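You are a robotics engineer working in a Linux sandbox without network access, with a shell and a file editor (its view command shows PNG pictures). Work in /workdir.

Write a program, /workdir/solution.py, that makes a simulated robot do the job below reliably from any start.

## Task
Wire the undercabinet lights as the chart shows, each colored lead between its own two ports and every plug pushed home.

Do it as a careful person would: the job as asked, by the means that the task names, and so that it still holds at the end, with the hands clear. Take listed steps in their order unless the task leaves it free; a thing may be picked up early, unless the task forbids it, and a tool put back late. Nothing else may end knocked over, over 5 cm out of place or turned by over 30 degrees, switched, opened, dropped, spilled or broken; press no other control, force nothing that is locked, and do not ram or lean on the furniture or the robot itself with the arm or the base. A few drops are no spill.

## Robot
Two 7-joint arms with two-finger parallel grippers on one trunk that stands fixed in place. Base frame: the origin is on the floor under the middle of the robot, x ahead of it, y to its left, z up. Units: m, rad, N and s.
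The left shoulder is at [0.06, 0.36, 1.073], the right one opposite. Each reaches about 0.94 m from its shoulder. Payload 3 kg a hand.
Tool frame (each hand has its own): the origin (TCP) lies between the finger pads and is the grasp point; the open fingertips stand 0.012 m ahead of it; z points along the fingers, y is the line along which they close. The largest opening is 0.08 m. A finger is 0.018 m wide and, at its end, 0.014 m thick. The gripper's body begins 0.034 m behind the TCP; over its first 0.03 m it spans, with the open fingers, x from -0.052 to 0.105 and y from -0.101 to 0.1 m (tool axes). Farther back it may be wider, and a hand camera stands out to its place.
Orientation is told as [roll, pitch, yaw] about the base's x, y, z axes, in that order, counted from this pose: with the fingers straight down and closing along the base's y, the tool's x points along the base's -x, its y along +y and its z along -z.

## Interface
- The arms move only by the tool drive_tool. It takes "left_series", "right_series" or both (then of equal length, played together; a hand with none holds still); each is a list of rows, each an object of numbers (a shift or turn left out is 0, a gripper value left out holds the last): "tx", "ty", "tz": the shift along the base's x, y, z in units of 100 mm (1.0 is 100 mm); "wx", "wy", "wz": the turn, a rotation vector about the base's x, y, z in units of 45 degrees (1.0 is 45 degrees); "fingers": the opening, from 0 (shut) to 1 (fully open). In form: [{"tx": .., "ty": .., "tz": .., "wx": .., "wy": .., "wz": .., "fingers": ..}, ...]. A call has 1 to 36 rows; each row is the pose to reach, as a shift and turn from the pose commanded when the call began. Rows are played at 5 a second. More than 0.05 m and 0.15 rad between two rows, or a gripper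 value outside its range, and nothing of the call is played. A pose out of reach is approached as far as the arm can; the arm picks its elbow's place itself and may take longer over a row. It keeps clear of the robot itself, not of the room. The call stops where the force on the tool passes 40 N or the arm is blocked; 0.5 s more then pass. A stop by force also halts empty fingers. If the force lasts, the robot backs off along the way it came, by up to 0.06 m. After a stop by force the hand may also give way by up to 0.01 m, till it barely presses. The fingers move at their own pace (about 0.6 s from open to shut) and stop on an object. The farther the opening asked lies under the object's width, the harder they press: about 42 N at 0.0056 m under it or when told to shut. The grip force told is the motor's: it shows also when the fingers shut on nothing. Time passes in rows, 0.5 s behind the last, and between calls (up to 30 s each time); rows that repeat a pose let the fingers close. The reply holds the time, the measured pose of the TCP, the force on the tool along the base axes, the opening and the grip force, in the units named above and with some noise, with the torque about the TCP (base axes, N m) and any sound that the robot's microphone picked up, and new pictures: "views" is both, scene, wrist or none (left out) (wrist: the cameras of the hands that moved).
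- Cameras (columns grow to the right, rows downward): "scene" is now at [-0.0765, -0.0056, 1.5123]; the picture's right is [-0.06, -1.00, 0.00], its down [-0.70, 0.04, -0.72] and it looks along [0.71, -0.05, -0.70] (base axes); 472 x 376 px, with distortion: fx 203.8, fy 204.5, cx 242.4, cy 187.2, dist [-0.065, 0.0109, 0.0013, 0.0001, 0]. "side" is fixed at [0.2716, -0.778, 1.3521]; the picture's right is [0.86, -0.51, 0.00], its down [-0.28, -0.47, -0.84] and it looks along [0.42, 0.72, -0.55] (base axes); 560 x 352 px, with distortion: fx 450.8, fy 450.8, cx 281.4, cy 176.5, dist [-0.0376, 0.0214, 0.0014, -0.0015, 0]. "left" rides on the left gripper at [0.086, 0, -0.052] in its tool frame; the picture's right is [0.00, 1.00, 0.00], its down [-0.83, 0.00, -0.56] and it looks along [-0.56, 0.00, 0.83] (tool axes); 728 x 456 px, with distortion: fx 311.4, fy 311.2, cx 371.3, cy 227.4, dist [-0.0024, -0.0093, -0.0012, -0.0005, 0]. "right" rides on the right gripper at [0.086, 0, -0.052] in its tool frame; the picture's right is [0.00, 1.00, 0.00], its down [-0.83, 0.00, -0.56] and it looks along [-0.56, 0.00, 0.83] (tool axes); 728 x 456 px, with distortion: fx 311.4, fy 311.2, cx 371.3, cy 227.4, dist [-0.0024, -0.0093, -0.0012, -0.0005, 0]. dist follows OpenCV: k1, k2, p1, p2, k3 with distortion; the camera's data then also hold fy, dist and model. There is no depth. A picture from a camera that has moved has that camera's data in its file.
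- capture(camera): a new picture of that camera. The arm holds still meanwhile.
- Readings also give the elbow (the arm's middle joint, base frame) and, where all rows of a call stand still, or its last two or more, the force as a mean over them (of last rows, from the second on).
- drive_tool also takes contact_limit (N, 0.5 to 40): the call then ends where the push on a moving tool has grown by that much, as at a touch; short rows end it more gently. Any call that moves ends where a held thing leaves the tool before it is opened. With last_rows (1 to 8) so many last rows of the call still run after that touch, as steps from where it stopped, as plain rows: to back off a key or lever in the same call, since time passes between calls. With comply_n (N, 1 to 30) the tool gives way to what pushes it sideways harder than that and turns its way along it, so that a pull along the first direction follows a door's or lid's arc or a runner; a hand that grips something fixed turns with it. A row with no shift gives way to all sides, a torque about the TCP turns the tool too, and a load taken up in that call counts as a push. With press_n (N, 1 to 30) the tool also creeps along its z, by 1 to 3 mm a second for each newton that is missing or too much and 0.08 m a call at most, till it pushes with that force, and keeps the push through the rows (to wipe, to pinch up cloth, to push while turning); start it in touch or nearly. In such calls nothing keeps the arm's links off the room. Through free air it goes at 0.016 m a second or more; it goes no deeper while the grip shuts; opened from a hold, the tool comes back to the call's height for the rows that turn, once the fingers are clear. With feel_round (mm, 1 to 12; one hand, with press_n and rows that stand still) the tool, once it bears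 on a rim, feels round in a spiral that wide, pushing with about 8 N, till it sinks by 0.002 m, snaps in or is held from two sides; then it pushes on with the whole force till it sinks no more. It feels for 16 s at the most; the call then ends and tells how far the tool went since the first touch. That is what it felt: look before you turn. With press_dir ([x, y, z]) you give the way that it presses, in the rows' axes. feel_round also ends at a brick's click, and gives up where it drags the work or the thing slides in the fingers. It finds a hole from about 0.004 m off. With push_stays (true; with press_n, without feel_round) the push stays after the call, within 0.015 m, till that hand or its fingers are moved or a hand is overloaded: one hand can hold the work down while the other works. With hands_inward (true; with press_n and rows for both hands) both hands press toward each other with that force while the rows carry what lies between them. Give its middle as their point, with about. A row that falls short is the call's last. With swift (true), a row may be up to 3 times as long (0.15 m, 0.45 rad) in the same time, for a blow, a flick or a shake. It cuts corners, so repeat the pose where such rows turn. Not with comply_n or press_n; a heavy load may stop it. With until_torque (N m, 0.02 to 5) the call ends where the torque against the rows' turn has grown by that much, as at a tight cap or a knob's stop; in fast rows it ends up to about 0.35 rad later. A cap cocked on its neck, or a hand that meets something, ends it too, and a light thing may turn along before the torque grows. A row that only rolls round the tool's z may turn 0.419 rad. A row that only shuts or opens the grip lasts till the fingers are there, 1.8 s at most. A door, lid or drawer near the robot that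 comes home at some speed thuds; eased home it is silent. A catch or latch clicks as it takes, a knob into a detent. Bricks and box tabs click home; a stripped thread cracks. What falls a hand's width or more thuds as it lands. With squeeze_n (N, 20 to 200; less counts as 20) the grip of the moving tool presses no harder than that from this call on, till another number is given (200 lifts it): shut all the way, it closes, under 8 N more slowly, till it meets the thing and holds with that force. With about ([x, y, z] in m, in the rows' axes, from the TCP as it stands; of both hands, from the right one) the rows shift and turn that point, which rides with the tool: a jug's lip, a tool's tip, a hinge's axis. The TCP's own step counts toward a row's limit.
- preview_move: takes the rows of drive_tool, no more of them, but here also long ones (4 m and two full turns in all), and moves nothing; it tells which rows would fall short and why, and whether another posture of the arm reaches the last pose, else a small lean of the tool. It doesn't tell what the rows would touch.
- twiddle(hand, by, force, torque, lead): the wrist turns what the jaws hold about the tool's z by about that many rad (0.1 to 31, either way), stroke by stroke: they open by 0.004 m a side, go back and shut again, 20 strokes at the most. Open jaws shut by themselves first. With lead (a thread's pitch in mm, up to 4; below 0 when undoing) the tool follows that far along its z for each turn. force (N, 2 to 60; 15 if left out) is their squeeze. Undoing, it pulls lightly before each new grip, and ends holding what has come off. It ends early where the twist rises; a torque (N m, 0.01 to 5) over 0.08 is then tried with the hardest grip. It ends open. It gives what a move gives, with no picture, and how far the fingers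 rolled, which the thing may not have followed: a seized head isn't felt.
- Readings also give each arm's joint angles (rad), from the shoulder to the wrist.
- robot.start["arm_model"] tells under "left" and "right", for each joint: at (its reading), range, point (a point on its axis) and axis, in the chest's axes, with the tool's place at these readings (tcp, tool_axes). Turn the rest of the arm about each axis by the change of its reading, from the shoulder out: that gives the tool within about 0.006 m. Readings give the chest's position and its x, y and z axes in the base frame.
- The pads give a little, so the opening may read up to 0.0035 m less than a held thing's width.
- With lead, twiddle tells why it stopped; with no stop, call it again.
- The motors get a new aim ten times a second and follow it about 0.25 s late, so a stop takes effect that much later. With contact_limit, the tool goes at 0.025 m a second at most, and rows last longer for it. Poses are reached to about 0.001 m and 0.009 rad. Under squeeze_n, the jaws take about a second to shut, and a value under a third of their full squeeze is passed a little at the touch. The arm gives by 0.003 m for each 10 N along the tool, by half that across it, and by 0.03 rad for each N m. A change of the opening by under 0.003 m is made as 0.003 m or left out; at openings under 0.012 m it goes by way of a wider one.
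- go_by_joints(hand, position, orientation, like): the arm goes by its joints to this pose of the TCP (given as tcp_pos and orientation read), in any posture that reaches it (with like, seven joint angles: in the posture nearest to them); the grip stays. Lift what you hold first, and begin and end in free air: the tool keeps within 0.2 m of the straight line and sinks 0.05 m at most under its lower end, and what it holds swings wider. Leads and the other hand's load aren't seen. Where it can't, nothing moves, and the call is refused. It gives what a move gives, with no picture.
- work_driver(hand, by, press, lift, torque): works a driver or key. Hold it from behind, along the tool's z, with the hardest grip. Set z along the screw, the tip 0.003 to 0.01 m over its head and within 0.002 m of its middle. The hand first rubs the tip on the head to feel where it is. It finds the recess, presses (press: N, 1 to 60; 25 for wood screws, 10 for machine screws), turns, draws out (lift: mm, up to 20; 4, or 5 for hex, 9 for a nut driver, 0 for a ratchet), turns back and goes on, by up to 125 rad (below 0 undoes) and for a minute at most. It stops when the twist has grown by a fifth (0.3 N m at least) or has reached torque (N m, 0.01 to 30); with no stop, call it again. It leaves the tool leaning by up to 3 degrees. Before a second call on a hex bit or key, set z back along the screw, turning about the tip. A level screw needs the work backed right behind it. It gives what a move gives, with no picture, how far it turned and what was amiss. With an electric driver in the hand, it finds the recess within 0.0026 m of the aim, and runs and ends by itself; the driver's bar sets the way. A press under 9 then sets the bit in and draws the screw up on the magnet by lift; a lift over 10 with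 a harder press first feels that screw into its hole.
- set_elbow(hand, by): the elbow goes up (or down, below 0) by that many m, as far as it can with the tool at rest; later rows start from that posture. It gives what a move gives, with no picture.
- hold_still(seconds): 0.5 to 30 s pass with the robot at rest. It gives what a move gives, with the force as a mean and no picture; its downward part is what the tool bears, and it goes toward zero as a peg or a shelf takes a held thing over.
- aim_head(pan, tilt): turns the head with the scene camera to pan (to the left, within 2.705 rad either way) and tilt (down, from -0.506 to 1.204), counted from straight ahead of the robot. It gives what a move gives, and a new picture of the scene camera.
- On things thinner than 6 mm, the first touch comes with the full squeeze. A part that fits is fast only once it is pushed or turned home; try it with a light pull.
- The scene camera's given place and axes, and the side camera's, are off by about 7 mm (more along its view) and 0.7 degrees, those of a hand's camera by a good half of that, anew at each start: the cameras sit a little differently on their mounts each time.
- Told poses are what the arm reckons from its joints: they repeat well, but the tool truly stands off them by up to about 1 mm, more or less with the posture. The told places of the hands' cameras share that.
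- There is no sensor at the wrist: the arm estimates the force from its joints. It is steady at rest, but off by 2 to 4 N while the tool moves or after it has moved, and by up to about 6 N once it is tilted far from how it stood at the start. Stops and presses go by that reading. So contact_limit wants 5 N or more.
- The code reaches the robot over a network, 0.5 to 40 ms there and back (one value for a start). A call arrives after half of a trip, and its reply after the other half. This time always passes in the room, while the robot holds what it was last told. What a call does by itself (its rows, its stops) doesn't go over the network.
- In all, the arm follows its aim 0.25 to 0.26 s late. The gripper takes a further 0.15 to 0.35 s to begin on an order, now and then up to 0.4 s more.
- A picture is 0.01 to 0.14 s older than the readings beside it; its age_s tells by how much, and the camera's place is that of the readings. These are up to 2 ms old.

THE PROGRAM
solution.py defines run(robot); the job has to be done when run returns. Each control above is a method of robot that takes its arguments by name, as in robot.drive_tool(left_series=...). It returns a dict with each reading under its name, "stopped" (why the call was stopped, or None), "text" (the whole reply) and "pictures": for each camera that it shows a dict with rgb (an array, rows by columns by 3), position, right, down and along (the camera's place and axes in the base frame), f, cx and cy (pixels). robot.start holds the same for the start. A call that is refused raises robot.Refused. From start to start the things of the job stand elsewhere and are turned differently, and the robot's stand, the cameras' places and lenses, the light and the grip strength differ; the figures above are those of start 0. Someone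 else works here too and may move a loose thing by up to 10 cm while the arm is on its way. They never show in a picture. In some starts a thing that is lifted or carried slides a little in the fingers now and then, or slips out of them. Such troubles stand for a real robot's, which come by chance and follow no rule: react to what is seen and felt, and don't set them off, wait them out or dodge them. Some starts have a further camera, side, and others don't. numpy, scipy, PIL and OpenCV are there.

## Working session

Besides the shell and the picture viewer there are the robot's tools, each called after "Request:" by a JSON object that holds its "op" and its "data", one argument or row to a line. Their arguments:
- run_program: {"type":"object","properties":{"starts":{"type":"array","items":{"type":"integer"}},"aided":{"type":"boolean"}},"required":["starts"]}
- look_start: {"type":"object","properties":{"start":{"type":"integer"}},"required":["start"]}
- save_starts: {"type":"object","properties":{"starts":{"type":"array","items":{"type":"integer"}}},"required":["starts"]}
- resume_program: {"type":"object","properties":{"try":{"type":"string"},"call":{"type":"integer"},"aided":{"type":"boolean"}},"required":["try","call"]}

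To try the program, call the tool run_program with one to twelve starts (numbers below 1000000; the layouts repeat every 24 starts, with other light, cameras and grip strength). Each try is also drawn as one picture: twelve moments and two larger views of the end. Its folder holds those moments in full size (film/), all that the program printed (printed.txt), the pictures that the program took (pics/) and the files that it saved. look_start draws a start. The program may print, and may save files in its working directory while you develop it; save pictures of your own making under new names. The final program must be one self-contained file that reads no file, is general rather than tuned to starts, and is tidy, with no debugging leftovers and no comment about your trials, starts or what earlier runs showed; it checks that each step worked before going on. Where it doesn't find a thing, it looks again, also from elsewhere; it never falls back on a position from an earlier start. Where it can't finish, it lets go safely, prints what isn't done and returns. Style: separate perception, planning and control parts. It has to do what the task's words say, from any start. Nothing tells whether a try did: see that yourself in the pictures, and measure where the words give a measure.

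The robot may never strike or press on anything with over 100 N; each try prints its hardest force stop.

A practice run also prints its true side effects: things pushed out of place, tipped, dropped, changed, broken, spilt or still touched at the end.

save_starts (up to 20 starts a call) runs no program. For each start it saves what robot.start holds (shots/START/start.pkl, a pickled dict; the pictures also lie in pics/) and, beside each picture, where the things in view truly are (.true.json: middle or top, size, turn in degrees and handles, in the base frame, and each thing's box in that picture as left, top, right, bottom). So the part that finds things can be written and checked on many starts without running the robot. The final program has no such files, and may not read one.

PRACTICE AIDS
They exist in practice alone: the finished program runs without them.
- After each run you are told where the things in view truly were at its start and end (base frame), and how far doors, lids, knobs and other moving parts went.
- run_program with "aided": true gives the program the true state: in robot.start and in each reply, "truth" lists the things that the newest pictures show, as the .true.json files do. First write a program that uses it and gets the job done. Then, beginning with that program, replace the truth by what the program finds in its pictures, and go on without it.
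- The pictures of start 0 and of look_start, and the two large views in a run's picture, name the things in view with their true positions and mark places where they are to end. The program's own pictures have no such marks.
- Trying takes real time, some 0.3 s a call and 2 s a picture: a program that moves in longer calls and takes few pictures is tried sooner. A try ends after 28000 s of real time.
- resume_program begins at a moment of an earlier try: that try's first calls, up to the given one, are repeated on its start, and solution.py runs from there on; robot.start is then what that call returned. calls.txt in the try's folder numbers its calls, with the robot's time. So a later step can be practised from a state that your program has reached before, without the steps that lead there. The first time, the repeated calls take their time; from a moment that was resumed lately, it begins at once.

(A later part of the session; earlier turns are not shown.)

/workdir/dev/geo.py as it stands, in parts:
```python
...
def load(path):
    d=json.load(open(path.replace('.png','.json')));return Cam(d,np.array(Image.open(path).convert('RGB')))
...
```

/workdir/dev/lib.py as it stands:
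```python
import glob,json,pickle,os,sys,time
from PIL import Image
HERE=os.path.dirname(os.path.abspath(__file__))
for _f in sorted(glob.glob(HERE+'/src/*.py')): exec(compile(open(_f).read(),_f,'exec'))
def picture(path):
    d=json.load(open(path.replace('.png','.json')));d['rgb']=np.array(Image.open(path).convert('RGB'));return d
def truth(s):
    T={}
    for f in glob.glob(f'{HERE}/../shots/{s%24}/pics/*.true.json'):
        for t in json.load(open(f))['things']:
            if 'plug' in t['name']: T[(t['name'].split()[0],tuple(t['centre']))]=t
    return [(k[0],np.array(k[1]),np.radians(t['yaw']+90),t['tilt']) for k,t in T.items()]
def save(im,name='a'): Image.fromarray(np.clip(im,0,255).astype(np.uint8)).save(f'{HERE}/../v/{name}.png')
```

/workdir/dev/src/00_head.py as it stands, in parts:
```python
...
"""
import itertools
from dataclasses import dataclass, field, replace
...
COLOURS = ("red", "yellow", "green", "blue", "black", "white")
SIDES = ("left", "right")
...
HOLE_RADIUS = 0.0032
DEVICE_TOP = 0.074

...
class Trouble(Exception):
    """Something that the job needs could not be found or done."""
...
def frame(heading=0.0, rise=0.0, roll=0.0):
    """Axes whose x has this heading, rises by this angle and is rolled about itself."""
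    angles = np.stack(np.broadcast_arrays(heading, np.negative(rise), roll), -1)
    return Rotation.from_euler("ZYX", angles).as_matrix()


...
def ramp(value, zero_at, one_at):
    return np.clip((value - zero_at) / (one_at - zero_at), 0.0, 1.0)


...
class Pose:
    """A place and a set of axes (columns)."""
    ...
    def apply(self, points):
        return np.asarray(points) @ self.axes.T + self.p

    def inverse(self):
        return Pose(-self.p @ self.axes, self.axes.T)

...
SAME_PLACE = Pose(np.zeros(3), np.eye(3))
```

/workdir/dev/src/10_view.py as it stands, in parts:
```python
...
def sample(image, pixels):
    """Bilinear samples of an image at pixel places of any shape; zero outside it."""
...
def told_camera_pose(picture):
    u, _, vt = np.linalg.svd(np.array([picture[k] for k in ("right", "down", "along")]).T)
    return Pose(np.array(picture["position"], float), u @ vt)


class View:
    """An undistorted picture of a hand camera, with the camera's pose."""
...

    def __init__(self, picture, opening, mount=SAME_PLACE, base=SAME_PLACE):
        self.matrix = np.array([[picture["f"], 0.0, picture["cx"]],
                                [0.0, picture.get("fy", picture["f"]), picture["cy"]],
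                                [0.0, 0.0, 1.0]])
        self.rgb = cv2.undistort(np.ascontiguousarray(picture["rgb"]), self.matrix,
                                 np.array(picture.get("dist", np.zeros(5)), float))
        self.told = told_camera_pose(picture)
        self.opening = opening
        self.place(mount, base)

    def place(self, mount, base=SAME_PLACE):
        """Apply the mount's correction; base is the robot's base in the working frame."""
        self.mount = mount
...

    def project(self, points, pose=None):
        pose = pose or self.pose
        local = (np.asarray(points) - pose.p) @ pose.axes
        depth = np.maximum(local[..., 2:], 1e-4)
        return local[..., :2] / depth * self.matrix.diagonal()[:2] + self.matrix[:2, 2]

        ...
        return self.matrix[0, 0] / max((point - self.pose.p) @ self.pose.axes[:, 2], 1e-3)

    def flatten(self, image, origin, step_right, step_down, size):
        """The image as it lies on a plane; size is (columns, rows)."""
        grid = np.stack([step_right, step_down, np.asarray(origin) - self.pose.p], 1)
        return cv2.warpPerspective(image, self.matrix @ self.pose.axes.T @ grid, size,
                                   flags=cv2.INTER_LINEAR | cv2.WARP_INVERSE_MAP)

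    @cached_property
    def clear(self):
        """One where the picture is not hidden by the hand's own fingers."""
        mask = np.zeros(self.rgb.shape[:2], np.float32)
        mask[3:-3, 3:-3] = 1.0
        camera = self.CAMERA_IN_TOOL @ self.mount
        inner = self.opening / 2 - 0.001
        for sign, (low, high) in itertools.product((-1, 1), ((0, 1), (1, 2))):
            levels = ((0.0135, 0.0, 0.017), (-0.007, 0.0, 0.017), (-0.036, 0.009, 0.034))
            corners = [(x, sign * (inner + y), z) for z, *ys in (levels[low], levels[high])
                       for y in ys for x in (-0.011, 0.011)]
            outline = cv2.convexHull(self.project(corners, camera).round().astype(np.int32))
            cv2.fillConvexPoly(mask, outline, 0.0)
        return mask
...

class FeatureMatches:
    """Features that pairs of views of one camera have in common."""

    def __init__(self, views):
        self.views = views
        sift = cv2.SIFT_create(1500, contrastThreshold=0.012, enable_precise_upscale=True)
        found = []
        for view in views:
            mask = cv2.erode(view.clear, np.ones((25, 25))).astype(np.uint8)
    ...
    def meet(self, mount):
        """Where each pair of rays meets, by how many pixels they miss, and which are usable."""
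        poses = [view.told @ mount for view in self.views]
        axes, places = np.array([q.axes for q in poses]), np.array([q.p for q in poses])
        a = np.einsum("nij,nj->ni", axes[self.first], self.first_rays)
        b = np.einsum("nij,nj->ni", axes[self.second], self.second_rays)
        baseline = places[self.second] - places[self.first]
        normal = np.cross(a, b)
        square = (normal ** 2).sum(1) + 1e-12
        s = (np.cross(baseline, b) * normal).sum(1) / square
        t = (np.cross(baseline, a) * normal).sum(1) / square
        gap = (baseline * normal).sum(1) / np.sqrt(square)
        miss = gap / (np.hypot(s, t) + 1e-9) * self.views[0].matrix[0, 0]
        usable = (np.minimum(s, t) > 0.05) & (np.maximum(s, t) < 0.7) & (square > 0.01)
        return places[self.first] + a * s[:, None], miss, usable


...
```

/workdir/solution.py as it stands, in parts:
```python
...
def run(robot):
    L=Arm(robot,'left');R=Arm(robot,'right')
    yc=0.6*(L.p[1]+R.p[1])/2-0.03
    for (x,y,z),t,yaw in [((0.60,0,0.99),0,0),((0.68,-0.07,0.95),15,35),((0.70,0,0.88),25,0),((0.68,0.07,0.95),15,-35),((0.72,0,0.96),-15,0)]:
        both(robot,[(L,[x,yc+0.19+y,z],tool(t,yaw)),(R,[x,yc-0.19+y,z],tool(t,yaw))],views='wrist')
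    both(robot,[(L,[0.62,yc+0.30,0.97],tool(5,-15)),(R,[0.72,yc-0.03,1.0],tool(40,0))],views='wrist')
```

View /workdir/v/a.png

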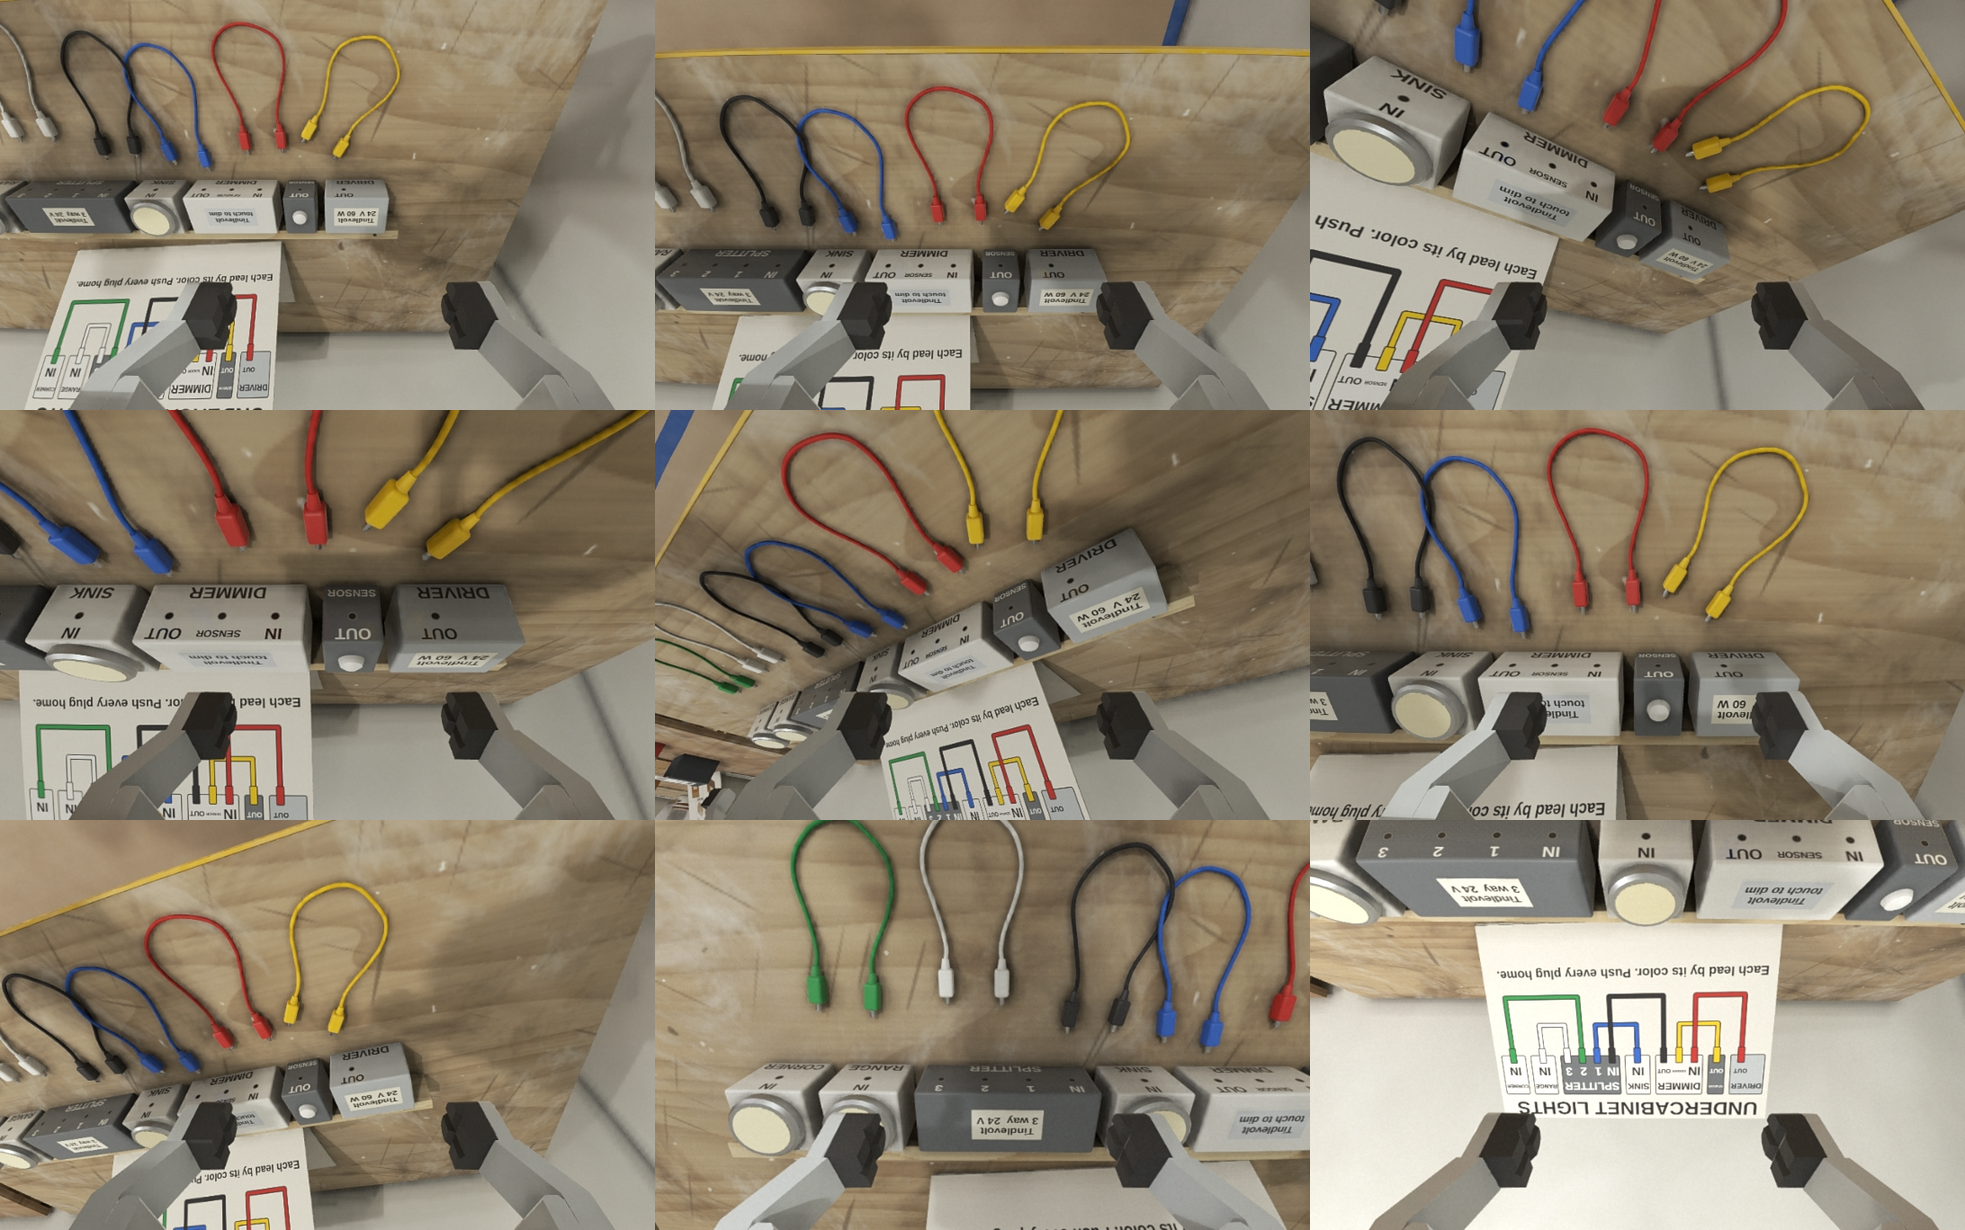

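```bash
cd /workdir && python3 - <<'E'
from PIL import Image
import glob
ims=[Image.open(sorted(glob.glob(f'runs/007_start{s}/pics/*_right.png'))[-1]).rotate(180) for s in (1,4,9,12,13,14)]
M=Image.new('RGB',(2*800,3*500))
for k,i in enumerate(ims): M.paste(i.crop((160,100,560,350)).resize((800,500),Image.BICUBIC),((k%2)*800,(k//2)*500))
M.save('v/c.png')
E
python3 - <<'E'
import json,glob
for s in range(24):
    for f in glob.glob(f'/workdir/shots/{s}/pics/000_scene.true.json'):
        t=json.load(open(f))['things']
        print(s,[(x['name'],x['centre'],x.get('yaw')) for x in t if 'plug' not in x['name']][:2])
E
```

```text
0 [('yellow lead', [0.532, 0.25, 0.74], None), ('red lead', [0.562, 0.1, 0.742], None)]
1 [('yellow lead', [0.644, 0.245, 0.743], None), ('red lead', [0.631, 0.096, 0.743], None)]
2 [('yellow lead', [0.606, 0.381, 0.743], None), ('red lead', [0.65, 0.297, 0.743], None)]
3 [('yellow lead', [0.637, 0.163, 0.743], None), ('red lead', [0.651, 0.084, 0.744], None)]
4 [('yellow lead', [0.601, 0.26, 0.743], None), ('red lead', [0.648, 0.094, 0.743], None)]
5 [('yellow lead', [0.55, 0.417, 0.742], None), ('red lead', [0.599, 0.262, 0.743], None)]
6 [('yellow lead', [0.584, 0.238, 0.743], None), ('red lead', [0.578, 0.046, 0.743], None)]
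7 [('yellow lead', [0.639, 0.239, 0.743], None), ('red lead', [0.594, 0.055, 0.743], None)]
8 [('yellow lead', [0.593, 0.275, 0.743], None), ('red lead', [0.597, 0.069, 0.743], None)]
9 [('yellow lead', [0.661, 0.277, 0.743], None), ('red lead', [0.551, 0.007, 0.742], None)]
10 [('yellow lead', [0.641, 0.447, 0.743], None), ('red lead', [0.675, 0.164, 0.743], None)]
11 [('yellow lead', [0.646, 0.229, 0.743], None), ('red lead', [0.589, 0.112, 0.743], None)]
12 [('yellow lead', [0.594, 0.098, 0.743], None), ('red lead', [0.655, 0.009, 0.744], None)]
13 [('yellow lead', [0.606, 0.21, 0.744], None), ('red lead', [0.671, 0.182, 0.749], None)]
14 [('yellow lead', [0.6, 0.416, 0.743], None), ('red lead', [0.528, 0.236, 0.74], None)]
15 [('yellow lead', [0.601, 0.376, 0.743], None), ('red lead', [0.637, 0.227, 0.743], None)]
16 [('yellow lead', [0.575, 0.295, 0.743], None), ('red lead', [0.66, 0.125, 0.743], None)]
17 [('yellow lead', [0.618, 0.101, 0.744], None), ('red lead', [0.616, 0.082, 0.744], None)]
18 [('yellow lead', [0.674, 0.442, 0.743], None), ('red lead', [0.594, 0.329, 0.743], None)]
19 [('yellow lead', [0.554, 0.217, 0.742], None), ('red lead', [0.687, 0.133, 0.748], None)]
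20 [('yellow lead', [0.675, 0.249, 0.743], None), ('red lead', [0.537, 0.088, 0.741], None)]
21 [('yellow lead', [0.593, 0.374, 0.743], None), ('red lead', [0.6, 0.203, 0.743], None)]
22 [('yellow lead', [0.671, 0.18, 0.743], None), ('red lead', [0.645, 0.053, 0.743], None)]
23 [('yellow lead', [0.599, 0.23, 0.744], None), ('red lead', [0.598, 0.138, 0.745], None)]
```

View /workdir/v/c.png

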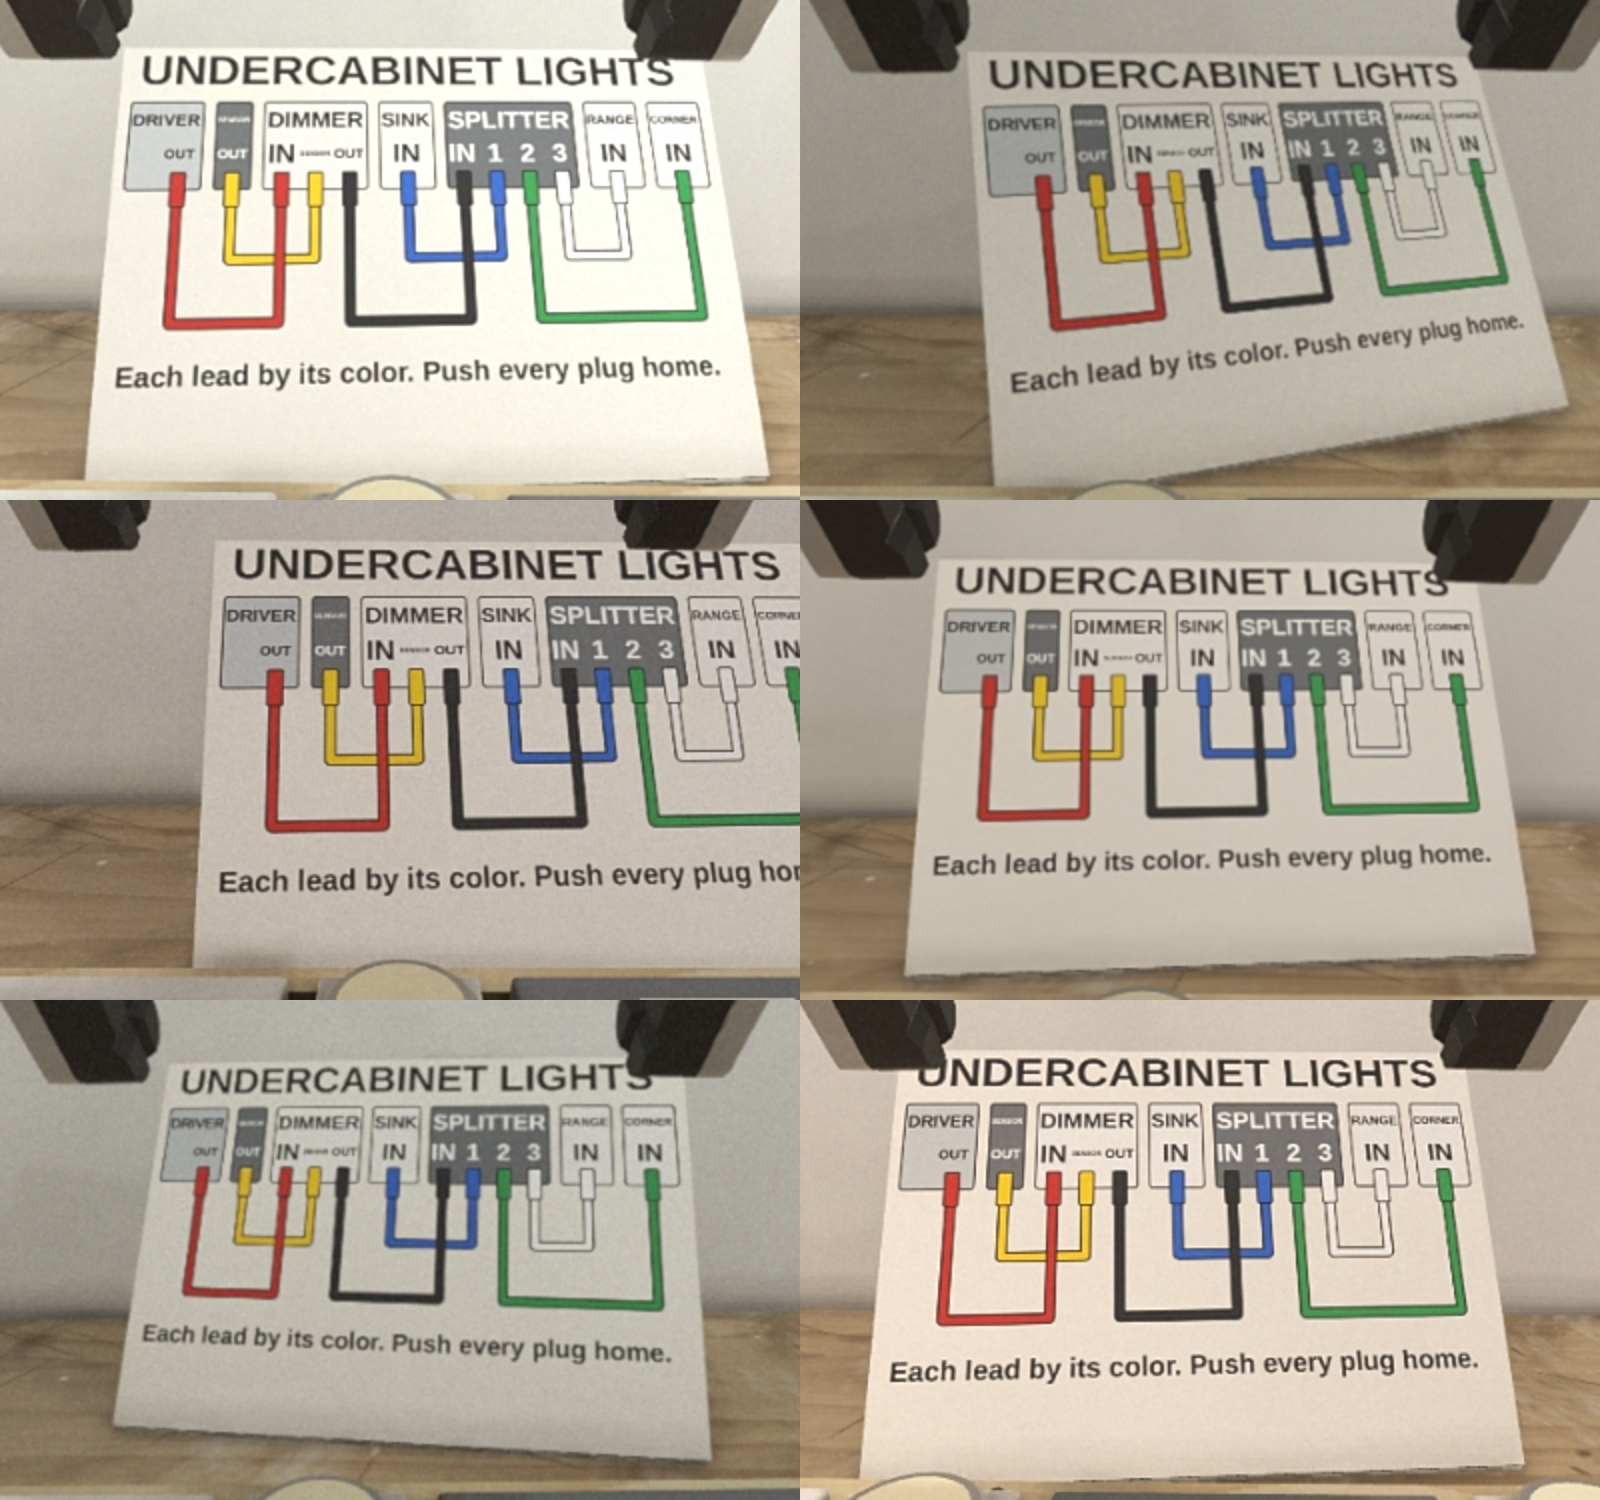

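```bash
cd /workdir/dev && cat > src/20_bench.py <<'E'
# --------------------------------------------------------------------------------------
# Perception: the bench, the ports and the chart
# --------------------------------------------------------------------------------------


def densest(values, reach):
    """Which values lie in the most crowded interval that reaches this far each way."""
    ordered = np.sort(values)
    counts = np.searchsorted(ordered, ordered + 2 * reach) - np.arange(len(ordered))
    return abs(values - ordered[counts.argmax()] - reach) <= reach


def find_bench(points):
    """The bench frame in the base frame, from points on the top and the devices' fronts."""
    top = np.median(points[densest(points[:, 2], 0.002), 2])
    raised = points[abs(points[:, 2] - top - PORT_BAND.mean()) < 0.025]
    if len(raised) < 20:
        raise Trouble("the row of devices was not found")
    fronts = raised[max((densest(raised @ frame(heading)[:, 0], 0.002)
                         for heading in np.linspace(-0.4, 0.4, 161)), key=np.sum)]
    right, left = np.percentile(fronts[:, 1], (1, 99))
    if len(fronts) < 20 or left - right < 0.3:
        raise Trouble("the row of devices was not found")
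    slope, offset = np.polyfit(fronts[:, 1], fronts[:, 0], 1)
    middle = (left + right) / 2
    return Pose(np.array([offset + slope * middle, middle, top]), frame(-np.arctan(slope)))


def hole_map(views, ys, zs):
    """How much each place on the devices' fronts looks like a round dark hole."""
    step = ys[1] - ys[0]
    places = np.stack(np.broadcast_arrays(0.0, ys[None, :], zs[:, None]), -1)
    total, weights = np.zeros(places.shape[:2]), np.full(places.shape[:2], 1e-3)
    radius = 1.7 * HOLE_RADIUS / step
    for view in views:
        grid = (places[0, 0], (0.0, step, 0.0), (0.0, 0.0, step), (len(ys), len(zs)))
        grey = np.log(view.flatten(view.rgb, *grid).mean(2, dtype=np.float32) + 12.0)
        grey = cv2.GaussianBlur(grey, (0, 0), 0.3 * HOLE_RADIUS / step)
        rim = [np.roll(grey, (round(radius * np.sin(a)), round(radius * np.cos(a))), (0, 1))
               for a in np.arange(12) * np.pi / 6]
        depth = np.clip(np.min(rim, 0) - grey, 0.0, 0.5)
        sight = places - view.pose.p
        distance = np.linalg.norm(sight, axis=-1)
        seen = cv2.erode(view.flatten(view.clear, *grid), np.ones((9, 9)))
        weight = seen * (sight[..., 0] / distance * (0.25 / distance) ** 2) ** 2
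        total += weight * depth
        weights += weight
    return cv2.GaussianBlur(total / weights, (0, 0), 0.4 * HOLE_RADIUS / step)


def find_ports(views, count):
    """The mouths of the ports, from left to right."""
    step = 0.0005
    ys = np.arange(-0.55, 0.55, step)
    zs = np.arange(PORT_BAND[0] - 0.008, PORT_BAND[1] + 0.008, step)
    holes = hole_map(views, ys, zs)
    holes[(zs < PORT_BAND[0]) | (zs > PORT_BAND[1])] = 0.0

    def peaks_along(row):
        profile = holes[row - 2:row + 3].max(0)
        peaks = np.flatnonzero(profile == ndimage.maximum_filter1d(profile, round(0.04 / step)))
        peaks = peaks[np.argsort(-profile[peaks])][:count + 1]
        return peaks, profile[peaks]

    row = max(range(2, len(zs) - 2), key=lambda row: np.sqrt(peaks_along(row)[1][:count]).sum())
    columns, strengths = peaks_along(row)
    if strengths[count - 1] < max(0.04, 1.5 * strengths[count]):
        raise Trouble("the ports could not all be made out")
    columns = np.sort(columns[:count])[::-1]
    height = np.median(zs[row - 5 + holes[row - 5:row + 6, columns].argmax(0)])
    return np.array([(0.0, y, height) for y in ys[columns]])


def runs_of(mask):
    """The first and the one-past-last index of each run of true values."""
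    return np.flatnonzero(np.diff(np.r_[False, mask, False])).reshape(-1, 2)


def chart_inks(view):
    """Masks of the chart's filled wires by colour, and how dark each pixel is on its paper."""
    logs = np.log(view.rgb.astype(np.float32) + 10.0)
    paper = cv2.morphologyEx(cv2.GaussianBlur(logs, (0, 0), 1.0), cv2.MORPH_CLOSE, np.ones((17, 17)))
    red, green, blue = np.moveaxis(cv2.GaussianBlur(logs, (0, 0), 0.7) - paper, 2, 0)
    darkness = -(red + green + blue) / 3
    inks = {"red": red - green > 0.5,
            "yellow": (green - blue > 0.5) & (abs(red - green) < 0.35),
            "green": (green - red > 0.35) & (green - blue > 0.2),
            "blue": (blue - red > 0.4) & (blue - green > 0.2),
            "black": (darkness > 0.85) & (np.ptp([red, green, blue], axis=0) < 0.3)}
    return inks, darkness


def legs_on_line(inks, darkness):
    """The colours of the wires in order, if this line crosses each wire twice and no more."""
    legs = []
    for colour, ink in inks.items():
        runs = [run for run in runs_of(ink) if run[1] - run[0] > 1]
        if len(runs) != 2 or np.ptp(runs, axis=1).max() > 14:
            return None
        legs += [(run.mean() - 0.5, colour) for run in runs]
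    filled = np.array([place for place, _ in legs])
    pitch = np.diff(np.sort(filled)).min()
    places = np.arange(len(darkness))
    distance = abs(places[:, None] - filled).min(1)
    free = (distance > 0.5 * pitch) & (distance < 3.0 * pitch)
    outlines = ndimage.gaussian_filter1d(darkness * free, 0.2 * pitch + 0.5)
    outlines -= np.median(outlines[free])
    found = []
    for _ in range(3):
        found.append((outlines.argmax(), outlines.max()))
        outlines[abs(places - outlines.argmax()) < 0.8 * pitch] = 0.0
    if found[1][1] < 2.0 * found[2][1]:
        return None
    legs += [(place, "white") for place, _ in found[:2]]
    return tuple(colour for _, colour in sorted(legs))


def read_chart(view):
    """The colour of the lead that belongs in each port, from left to right."""
    inks, darkness = chart_inks(view)
    rows, columns = np.nonzero(inks["green"] | inks["blue"] | inks["red"])
    height, width = darkness.shape
    across = np.arange(width)[::-1 if view.pose.axes[1, 0] > 0 else 1]
    votes = Counter()
    for row, slope in itertools.product(np.unique(rows // 2 * 2), np.linspace(-0.3, 0.3, 21)):
        line = (np.clip(row + slope * (across - columns.mean()), 0, height - 1).astype(int), across)
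        votes[legs_on_line({colour: ink[line] for colour, ink in inks.items()}, darkness[line])] += 1
    del votes[None]
    if votes.total() < 6 or max(votes.values()) < 0.75 * votes.total():
        raise Trouble("the chart could not be read")
    return votes.most_common(1)[0][0]


E
sed -i 's/^import itertools$/import itertools\nfrom collections import Counter/; s/^DEVICE_TOP = 0.074$/DEVICE_TOP = 0.074\nPORT_BAND = np.array([0.02, 0.05])  # heights between which ports are looked for/' src/00_head.py
cat > t2.py <<'E'
from lib import *
cal=pickle.load(open('cal007.pkl','rb'))
def load(s):
    P=np.vstack([cal[s][k][2] for k in SIDES]);B=find_bench(P)
    V={side:[View(picture(f),0.08,Pose(*cal[s][side][:2]),B.inverse()) for f in sorted(glob.glob(f'../runs/007_start{s}/pics/*{side}.png'))] for side in SIDES}
    return B,V
if __name__=='__main__':
  ims=[]
  for s in cal:
    B,V=load(s);t=time.time()
    A=V['left']+V['right']
    ys=np.arange(-0.45,0.45,0.0005);zs=np.arange(0.012,0.058,0.0005)
    ims.append(hole_map(A,ys,zs)[::-1,::-1]*600)
    t=time.time()
    P=find_ports(A,12);t1=time.time()-t
    print(s,B.p.round(4),np.degrees(B.heading).round(2),((P[:,1]-P[4,1]-np.array([.225,.155,.09,.045,0,-.079,-.154,-.199,-.244,-.289,-.364,-.455]))*1000).round(1),P[0,2].round(4),round(t1,2))
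    t=time.time()
    try: print(' '.join(read_chart(V['right'][-1])),time.time()-t)
    except Trouble as e: print(e)
  save(np.vstack(ims))
E
python3 t2.py
```

```text
1 [ 0.7998 -0.1044  0.7391] -0.2 [ 0.5  0.5 -0.  -0.   0.   1.   1.   1.   1.5  1.5  1.5  2.5] 0.0358 0.24
red yellow red yellow black blue black blue green white white green 0.12219047546386719
4 [ 0.8002 -0.0567  0.7401] -0.06 [ 0.5 -0.  -0.  -0.   0.   3.5  3.5  3.5  3.5  3.5  3.5  3.5] 0.0345 0.23
red yellow red yellow black blue black blue green white white green 0.11775970458984375
9 [ 0.7994 -0.0952  0.7411] -0.23 [-0.  -0.5 -0.5 -0.5  0.   1.5  1.   1.   1.   1.   1.   1.5] 0.034 0.22
red yellow red yellow black blue black blue green white white green 0.11648988723754883
12 [ 0.7993 -0.1428  0.7396] -0.11 [-0.5 -0.5 -0.5 -0.5  0.   0.  -1.  -1.  -1.  -1.  -2.  -2. ] 0.0333 0.2
red yellow red yellow black blue black blue green white white green 0.10255312919616699
13 [ 0.8007 -0.0929  0.7402] -0.19 [ 1.   0.5 -0.  -0.   0.   2.   2.   2.   2.   1.5  1.5  1.5] 0.035 0.21
red yellow red yellow black blue black blue green white white green 0.10064983367919922
14 [0.8006 0.0907 0.7405] -0.23 [ 0.5  0.5 -0.  -0.   0.   1.  -0.5 -1.  -1.5 -1.5 -2.  -2. ] 0.0345 0.2
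red yellow red yellow black blue black blue green white white green 0.11536669731140137
```

View /workdir/v/a.png

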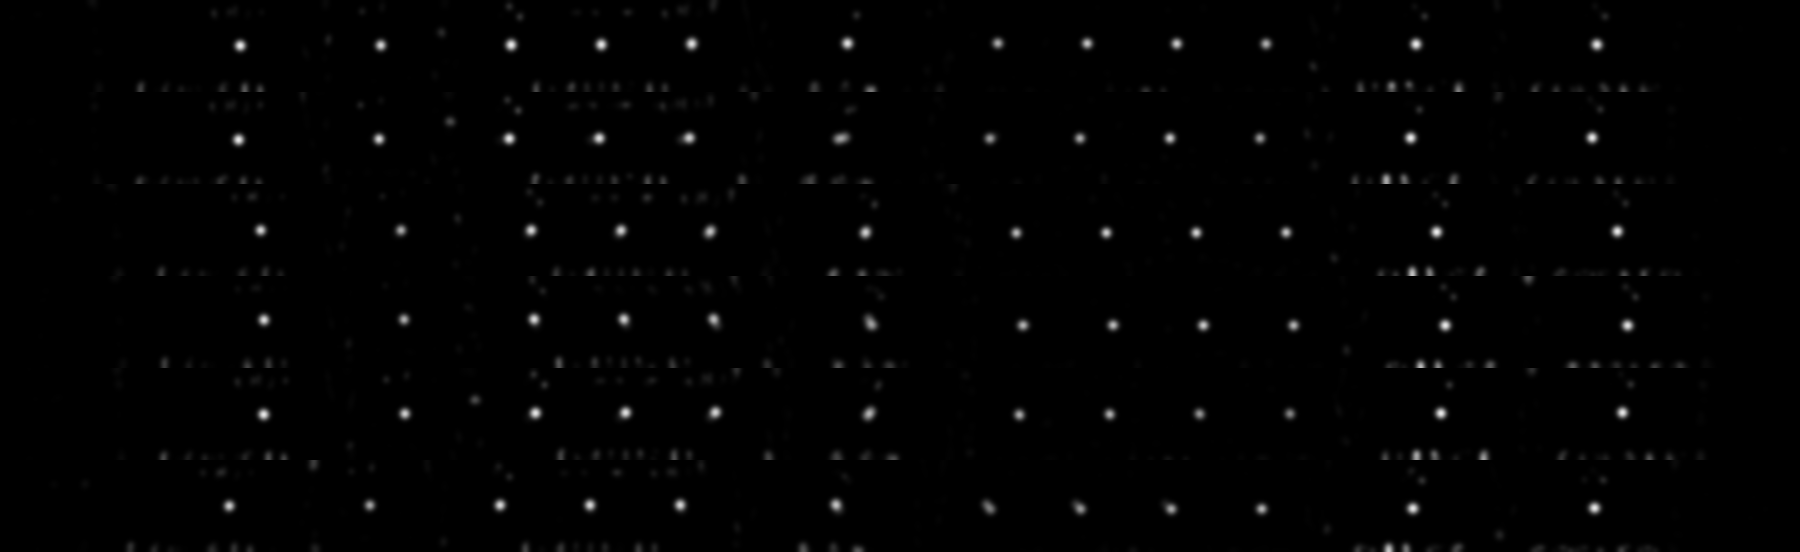

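```bash
cd /workdir/dev && cat > t3.py <<'E'
from t2 import *
for s in cal:
    B,V=load(s)
    P=find_ports(V['left']+V['right'],12)
    for side in SIDES:
        Q=B.inverse().apply(cal[s][side][2])
        T=Q[(abs(Q[:,2])<0.003)&(Q[:,0]<-0.01)&(Q[:,0]>-0.24)]
        c=np.linalg.lstsq(np.c_[T[:,:2]+[0.05,0],np.ones(len(T))],T[:,2],rcond=None)[0]
        F=Q[(abs(Q[:,0])<0.003)&(Q[:,2]>0.008)&(Q[:,2]<0.056)]
        ys=np.arange(-0.45,0.45,0.00025);zs=np.arange(0.02,0.05,0.00025)
        H=hole_map(V[side],ys,zs);o=[]
        for p in P:
            j=np.searchsorted(ys,p[1]);w=H[:,j-24:j+24];a,b=np.unravel_index(w.argmax(),w.shape)
            o.append(((ys[j-24+b]-p[1]-(0))*1000+(p[1]-P[4,1]-[.225,.155,.09,.045,0,-.079,-.154,-.199,-.244,-.289,-.364,-.455][len(o)])*1000,zs[a]*1000,w.max()))
        o=np.array(o);k=slice(0,8) if side=='left' else slice(4,12)
        print(s,side[0],'z %.1f'%(np.median(T[:,2])*1000),'slope',(c[:2]*1000).round(1),'x %.1f'%(np.median(F[:,0])*1000),'dy',o[k,0].round(1),'z',o[k,1].round(1))
E
python3 t3.py
```

```text
1 l z -0.0 slope [1.3 0.6] x 0.0 dy [0.5 0.2 0.3 0.  0.  0.8 0.  0. ] z [35.  35.  35.3 35.3 35.3 35.5 35.8 35.8]
1 r z -0.1 slope [3.1 1.6] x -0.3 dy [-0.2  1.   0.8  1.3  1.3  1.8  1.8  2.3] z [36.5 36.3 36.  36.  35.8 35.8 35.8 35.5]
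4 l z -0.1 slope [ 1.5 -1.1] x 0.1 dy [0.5 0.2 0.  0.  0.  1.3 1.3 1.5] z [33.8 34.3 34.5 34.8 34.8 35.  35.5 35.8]
4 r z -0.1 slope [4.7 1.3] x -0.4 dy [4.  4.5 3.8 3.8 3.8 3.8 3.5 3.8] z [33.8 34.3 34.5 34.5 34.8 34.8 34.8 35. ]
9 l z 0.1 slope [1.  1.8] x -0.0 dy [-0.  -0.3 -0.5 -0.5 -0.2  0.8  0.3  0. ] z [34.5 34.8 34.8 34.8 34.8 34.8 34.8 34.8]
9 r z -0.5 slope [-3.   0.8] x 0.0 dy [1.  1.8 1.  1.  1.  1.3 1.  1.5] z [32.8 33.  33.3 33.3 33.5 33.5 33.8 34. ]
12 l z 1.0 slope [ 0.3 -0.1] x 0.2 dy [-0.3 -0.3 -0.2 -0.2  0.   1.5  0.5  0.8] z [35.8 36.  36.3 36.3 36.3 36.3 36.5 36.5]
12 r z -0.8 slope [-5.8 -1.1] x -0.3 dy [-1.2 -0.2 -0.7 -0.7 -1.  -1.  -2.  -2. ] z [33.3 33.3 33.  33.3 33.  33.  33.  33. ]
13 l z 0.0 slope [ 2.3 -0.1] x -0.0 dy [1.  0.2 0.  0.  0.  1.3 1.3 2. ] z [34.5 35.  35.3 35.5 35.5 36.  36.5 36.3]
13 r z -0.1 slope [2.8 0.5] x -0.1 dy [2.5 3.  2.  1.8 2.  1.8 1.3 1.5] z [33.3 33.8 34.3 34.5 34.8 35.  35.  35.5]
14 l z 0.6 slope [ 2.  -0.9] x -0.0 dy [0.5 0.2 0.3 0.3 0.3 1.3 1.  1.3] z [34.8 35.  35.3 35.3 35.3 35.5 35.8 35.8]
14 r z -0.8 slope [3.8 0.1] x 0.3 dy [-1.  -0.2 -1.  -1.2 -1.5 -1.5 -2.2 -2. ] z [32.8 32.8 33.  33.3 33.3 33.3 33.5 33.8]
```

```bash
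cd /workdir/dev && python3 -c "import matplotlib" ; cat > t4.py <<'E'
from t2 import *
tiles=[]
col={'red':(255,0,0),'yellow':(255,220,0),'blue':(0,80,255),'black':(0,0,0),'white':(255,255,255)}
for s in cal:
    B,V=load(s);T=truth(s)
    for side in SIDES:
        im=np.full((300,300,3),120,np.uint8);im2=np.full((300,300,3),120,np.uint8)
        for v in V[side][1:-1]:
            L=np.log(cv2.GaussianBlur(v.rgb.astype(np.float32),(0,0),0.6)+8)
            g=np.stack(np.meshgrid(np.arange(-0.22,-0.005,0.004),np.arange(-0.45,0.45,0.004),[0.0]),-1).reshape(-1,3)
            px=v.project(g);ok=sample(v.clear,px)>0.99;W=sample(L,px[ok]);ref=np.median(W,0)
            def put(X,c):
                X=X-ref;rg=X[:,0]-X[:,1];gb=X[:,1]-X[:,2];lum=X.mean(1)
                im[np.clip(170-gb*80,0,299).astype(int),np.clip(130+rg*100,0,299).astype(int)]=c
                im2[np.clip(110-lum*110,0,299).astype(int),np.clip(170+(rg+gb)*150,0,299).astype(int)]=c
            put(W,(170,110,60))
            for c,p,h,t in T:
                q=Pose(B.inverse().apply(p),frame(h)).apply(np.random.uniform(-1,1,(60,3))*[0.009,0.003,0.003])
                px=v.project(q);ok=sample(v.clear,px)>0.99
                if ok.any(): put(sample(L,px[ok]),col[c])
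        tiles.append(np.hstack([im,im2]))
save(np.vstack([np.hstack(tiles[i:i+3]) for i in range(0,12,3)]))
E
python3 t4.py
```

```text
Traceback (most recent call last):
  File "<string>", line 1, in <module>
    import matplotlib
ModuleNotFoundError: No module named 'matplotlib'
```

View /workdir/v/a.png

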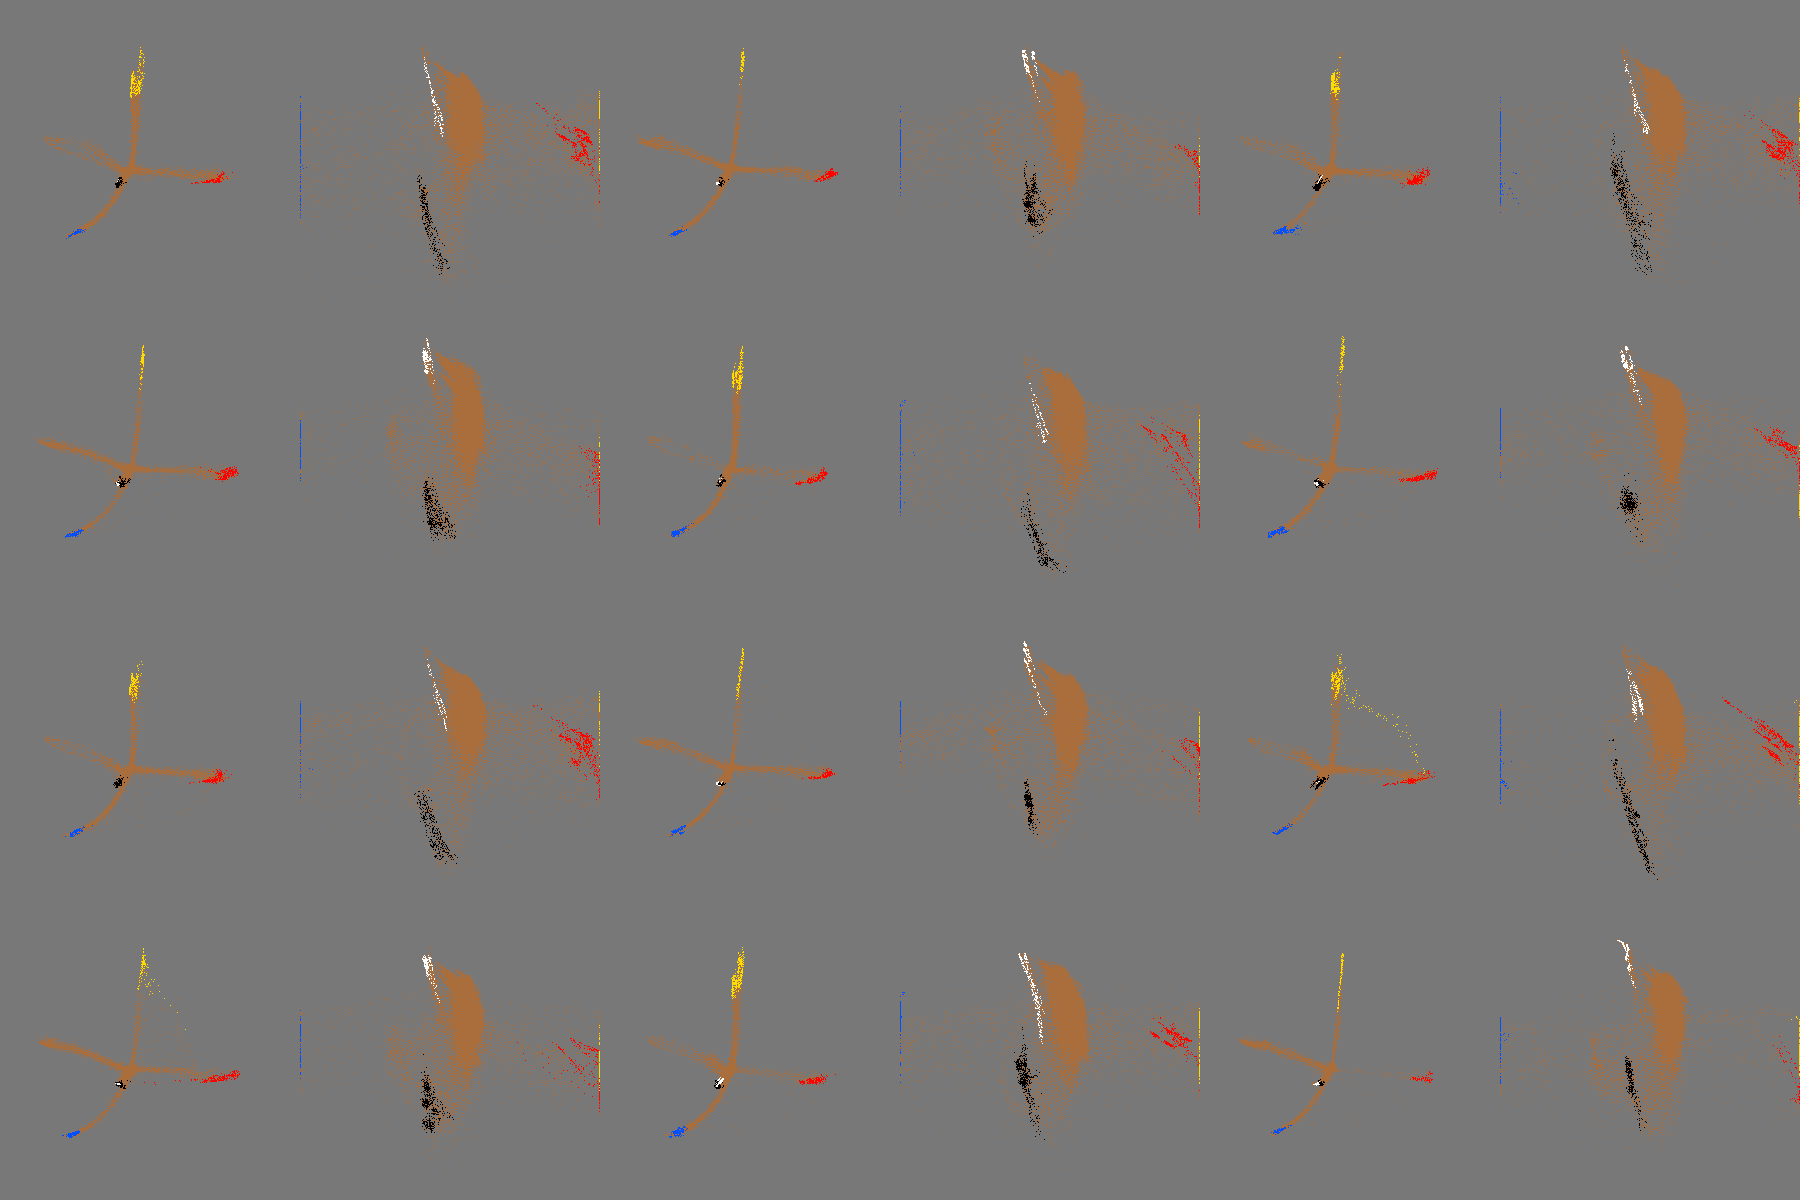

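```bash
cd /workdir/dev && python3 - <<'E'
import re
s=open('src/10_view.py').read()
old=s[s.index("    def __init__(self, picture"):s.index("    def project(")]
new='''    def __init__(self, picture, opening, mount=SAME_PLACE, base=SAME_PLACE):
        """The mount corrects the told pose; base is the robot's base in the working frame."""
        self.matrix = np.array([[picture["f"], 0.0, picture["cx"]],
                                [0.0, picture.get("fy", picture["f"]), picture["cy"]],
                                [0.0, 0.0, 1.0]])
        self.rgb = cv2.undistort(np.ascontiguousarray(picture["rgb"]), self.matrix,
                                 np.array(picture.get("dist", np.zeros(5)), float))
        self.opening = opening
        self.mount = mount
        self.pose = base @ told_camera_pose(picture) @ mount

'''
s=s.replace(old,new)
old=s[s.index("    @cached_property\n    def chances"):s.index("class FeatureMatches")]
new='''    @cached_property
    def evidence(self):
        return colour_evidence(self)


'''
s=s.replace(old,new)
s=s.replace("view.told @ mount","view.pose @ mount")
open('src/10_view.py','w').write(s)
E
cat > src/30_colour.py <<'E'
# --------------------------------------------------------------------------------------
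# Perception: the leads
# --------------------------------------------------------------------------------------


def bench_behind(view):
    """Where the picture has the free bench top, in front of the devices, for a background."""
    height, width = view.clear.shape
    rays = view.rays(np.stack(np.meshgrid(np.arange(0, width, 2), np.arange(0, height, 2)), -1))
    x, y, _ = np.moveaxis(view.pose.p + rays * view.pose.p[2] / np.maximum(-rays[..., 2:], 1e-3), 2, 0)
    inside = (x > -BENCH_DEPTH) & (x < -0.001) & (abs(y) < BENCH_HALF_WIDTH)
    return cv2.resize(inside.astype(np.float32), (width, height)) * view.clear


def colour_evidence(view):
    """For each lead colour a picture: 1 where it shows, -1 where not, 0 where that is open."""
    bench = bench_behind(view)
    logs = np.log(cv2.GaussianBlur(view.rgb.astype(np.float32), (0, 0), 0.6) + 8.0)
    reference = logs[::4, ::4][bench[::4, ::4] >= 0.5 * bench.max()]
    red, green, blue = np.moveaxis(logs - np.median(reference, 0), 2, 0)
    light = (red + green + blue) / 3
    shown = {"red": ramp(red - green, 0.15, 0.6) * ramp(green - blue - (red - green), 0.3, -0.1),
             "yellow": ramp(green - blue, 0.25, 0.75) * ramp(red - green, 0.55, 0.3),
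             "green": ramp(green - red, 0.15, 0.55) * ramp(green - blue, -0.2, 0.0),
             "blue": ramp(blue - green, 0.25, 0.6) * ramp(green - red, 0.1, 0.25)}
    hued = np.max(list(shown.values()), 0)
    greyness = cv2.GaussianBlur(blue - red - 0.13 * light, (0, 0), 0.6)
    shown["black"] = (ramp(-light, 0.3, 0.65) * ramp(greyness, 0.1, 0.25)
                      * ramp(cv2.dilate(hued, np.ones((3, 3))), 0.7, 0.3))
    others = np.maximum(hued, shown["black"])
    shown["white"] = (ramp(greyness + 0.12 * np.maximum(light, 0.0), 0.1, 0.22) * ramp(light, -0.55, -0.3)
                      * ramp(cv2.dilate(others, np.ones((5, 5))), 0.7, 0.3))
    anything = np.maximum(others, shown["white"] * bench)
    return {colour: ((2 * value - 1 + 0.8 * np.maximum(anything - value, 0.0))
                     * (bench if colour in ("black", "white") else view.clear)).astype(np.float32)
            for colour, value in shown.items()}


E
sed -i 's/^DEVICE_TOP = 0.074$/DEVICE_TOP = 0.074\nBENCH_DEPTH = 0.245  # from the devices to the front edge\nBENCH_HALF_WIDTH = 0.55/' src/00_head.py
cat >> lib.py <<'E'
RGB={'red':(255,40,40),'yellow':(255,220,0),'blue':(40,100,255),'black':(200,0,200),'white':(255,255,255),'green':(0,220,0)}
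def paint(v):
    return sum(np.clip(v.evidence[c][...,None]*0.5+0.5,0,1)*(v.evidence[c][...,None]>-0.9)*(abs(v.evidence[c][...,None])>1e-6)*np.clip(v.evidence[c][...,None]+0.3,0,1)*np.array(RGB[c]) for c in COLOURS)
E
cat > t5.py <<'E'
from t2 import *
tiles=[]
for s in cal:
    B,V=load(s);v=V['right'][int(sys.argv[1])];t=time.time();v.evidence;print(time.time()-t)
    tiles.append(np.hstack([v.rgb,paint(v)])[:330])
save(np.vstack(tiles))
E
python3 t5.py 1
```

```text
0.03539538383483887
0.01667642593383789
0.02287435531616211
0.01729607582092285
0.016618728637695312
0.01887679100036621
```

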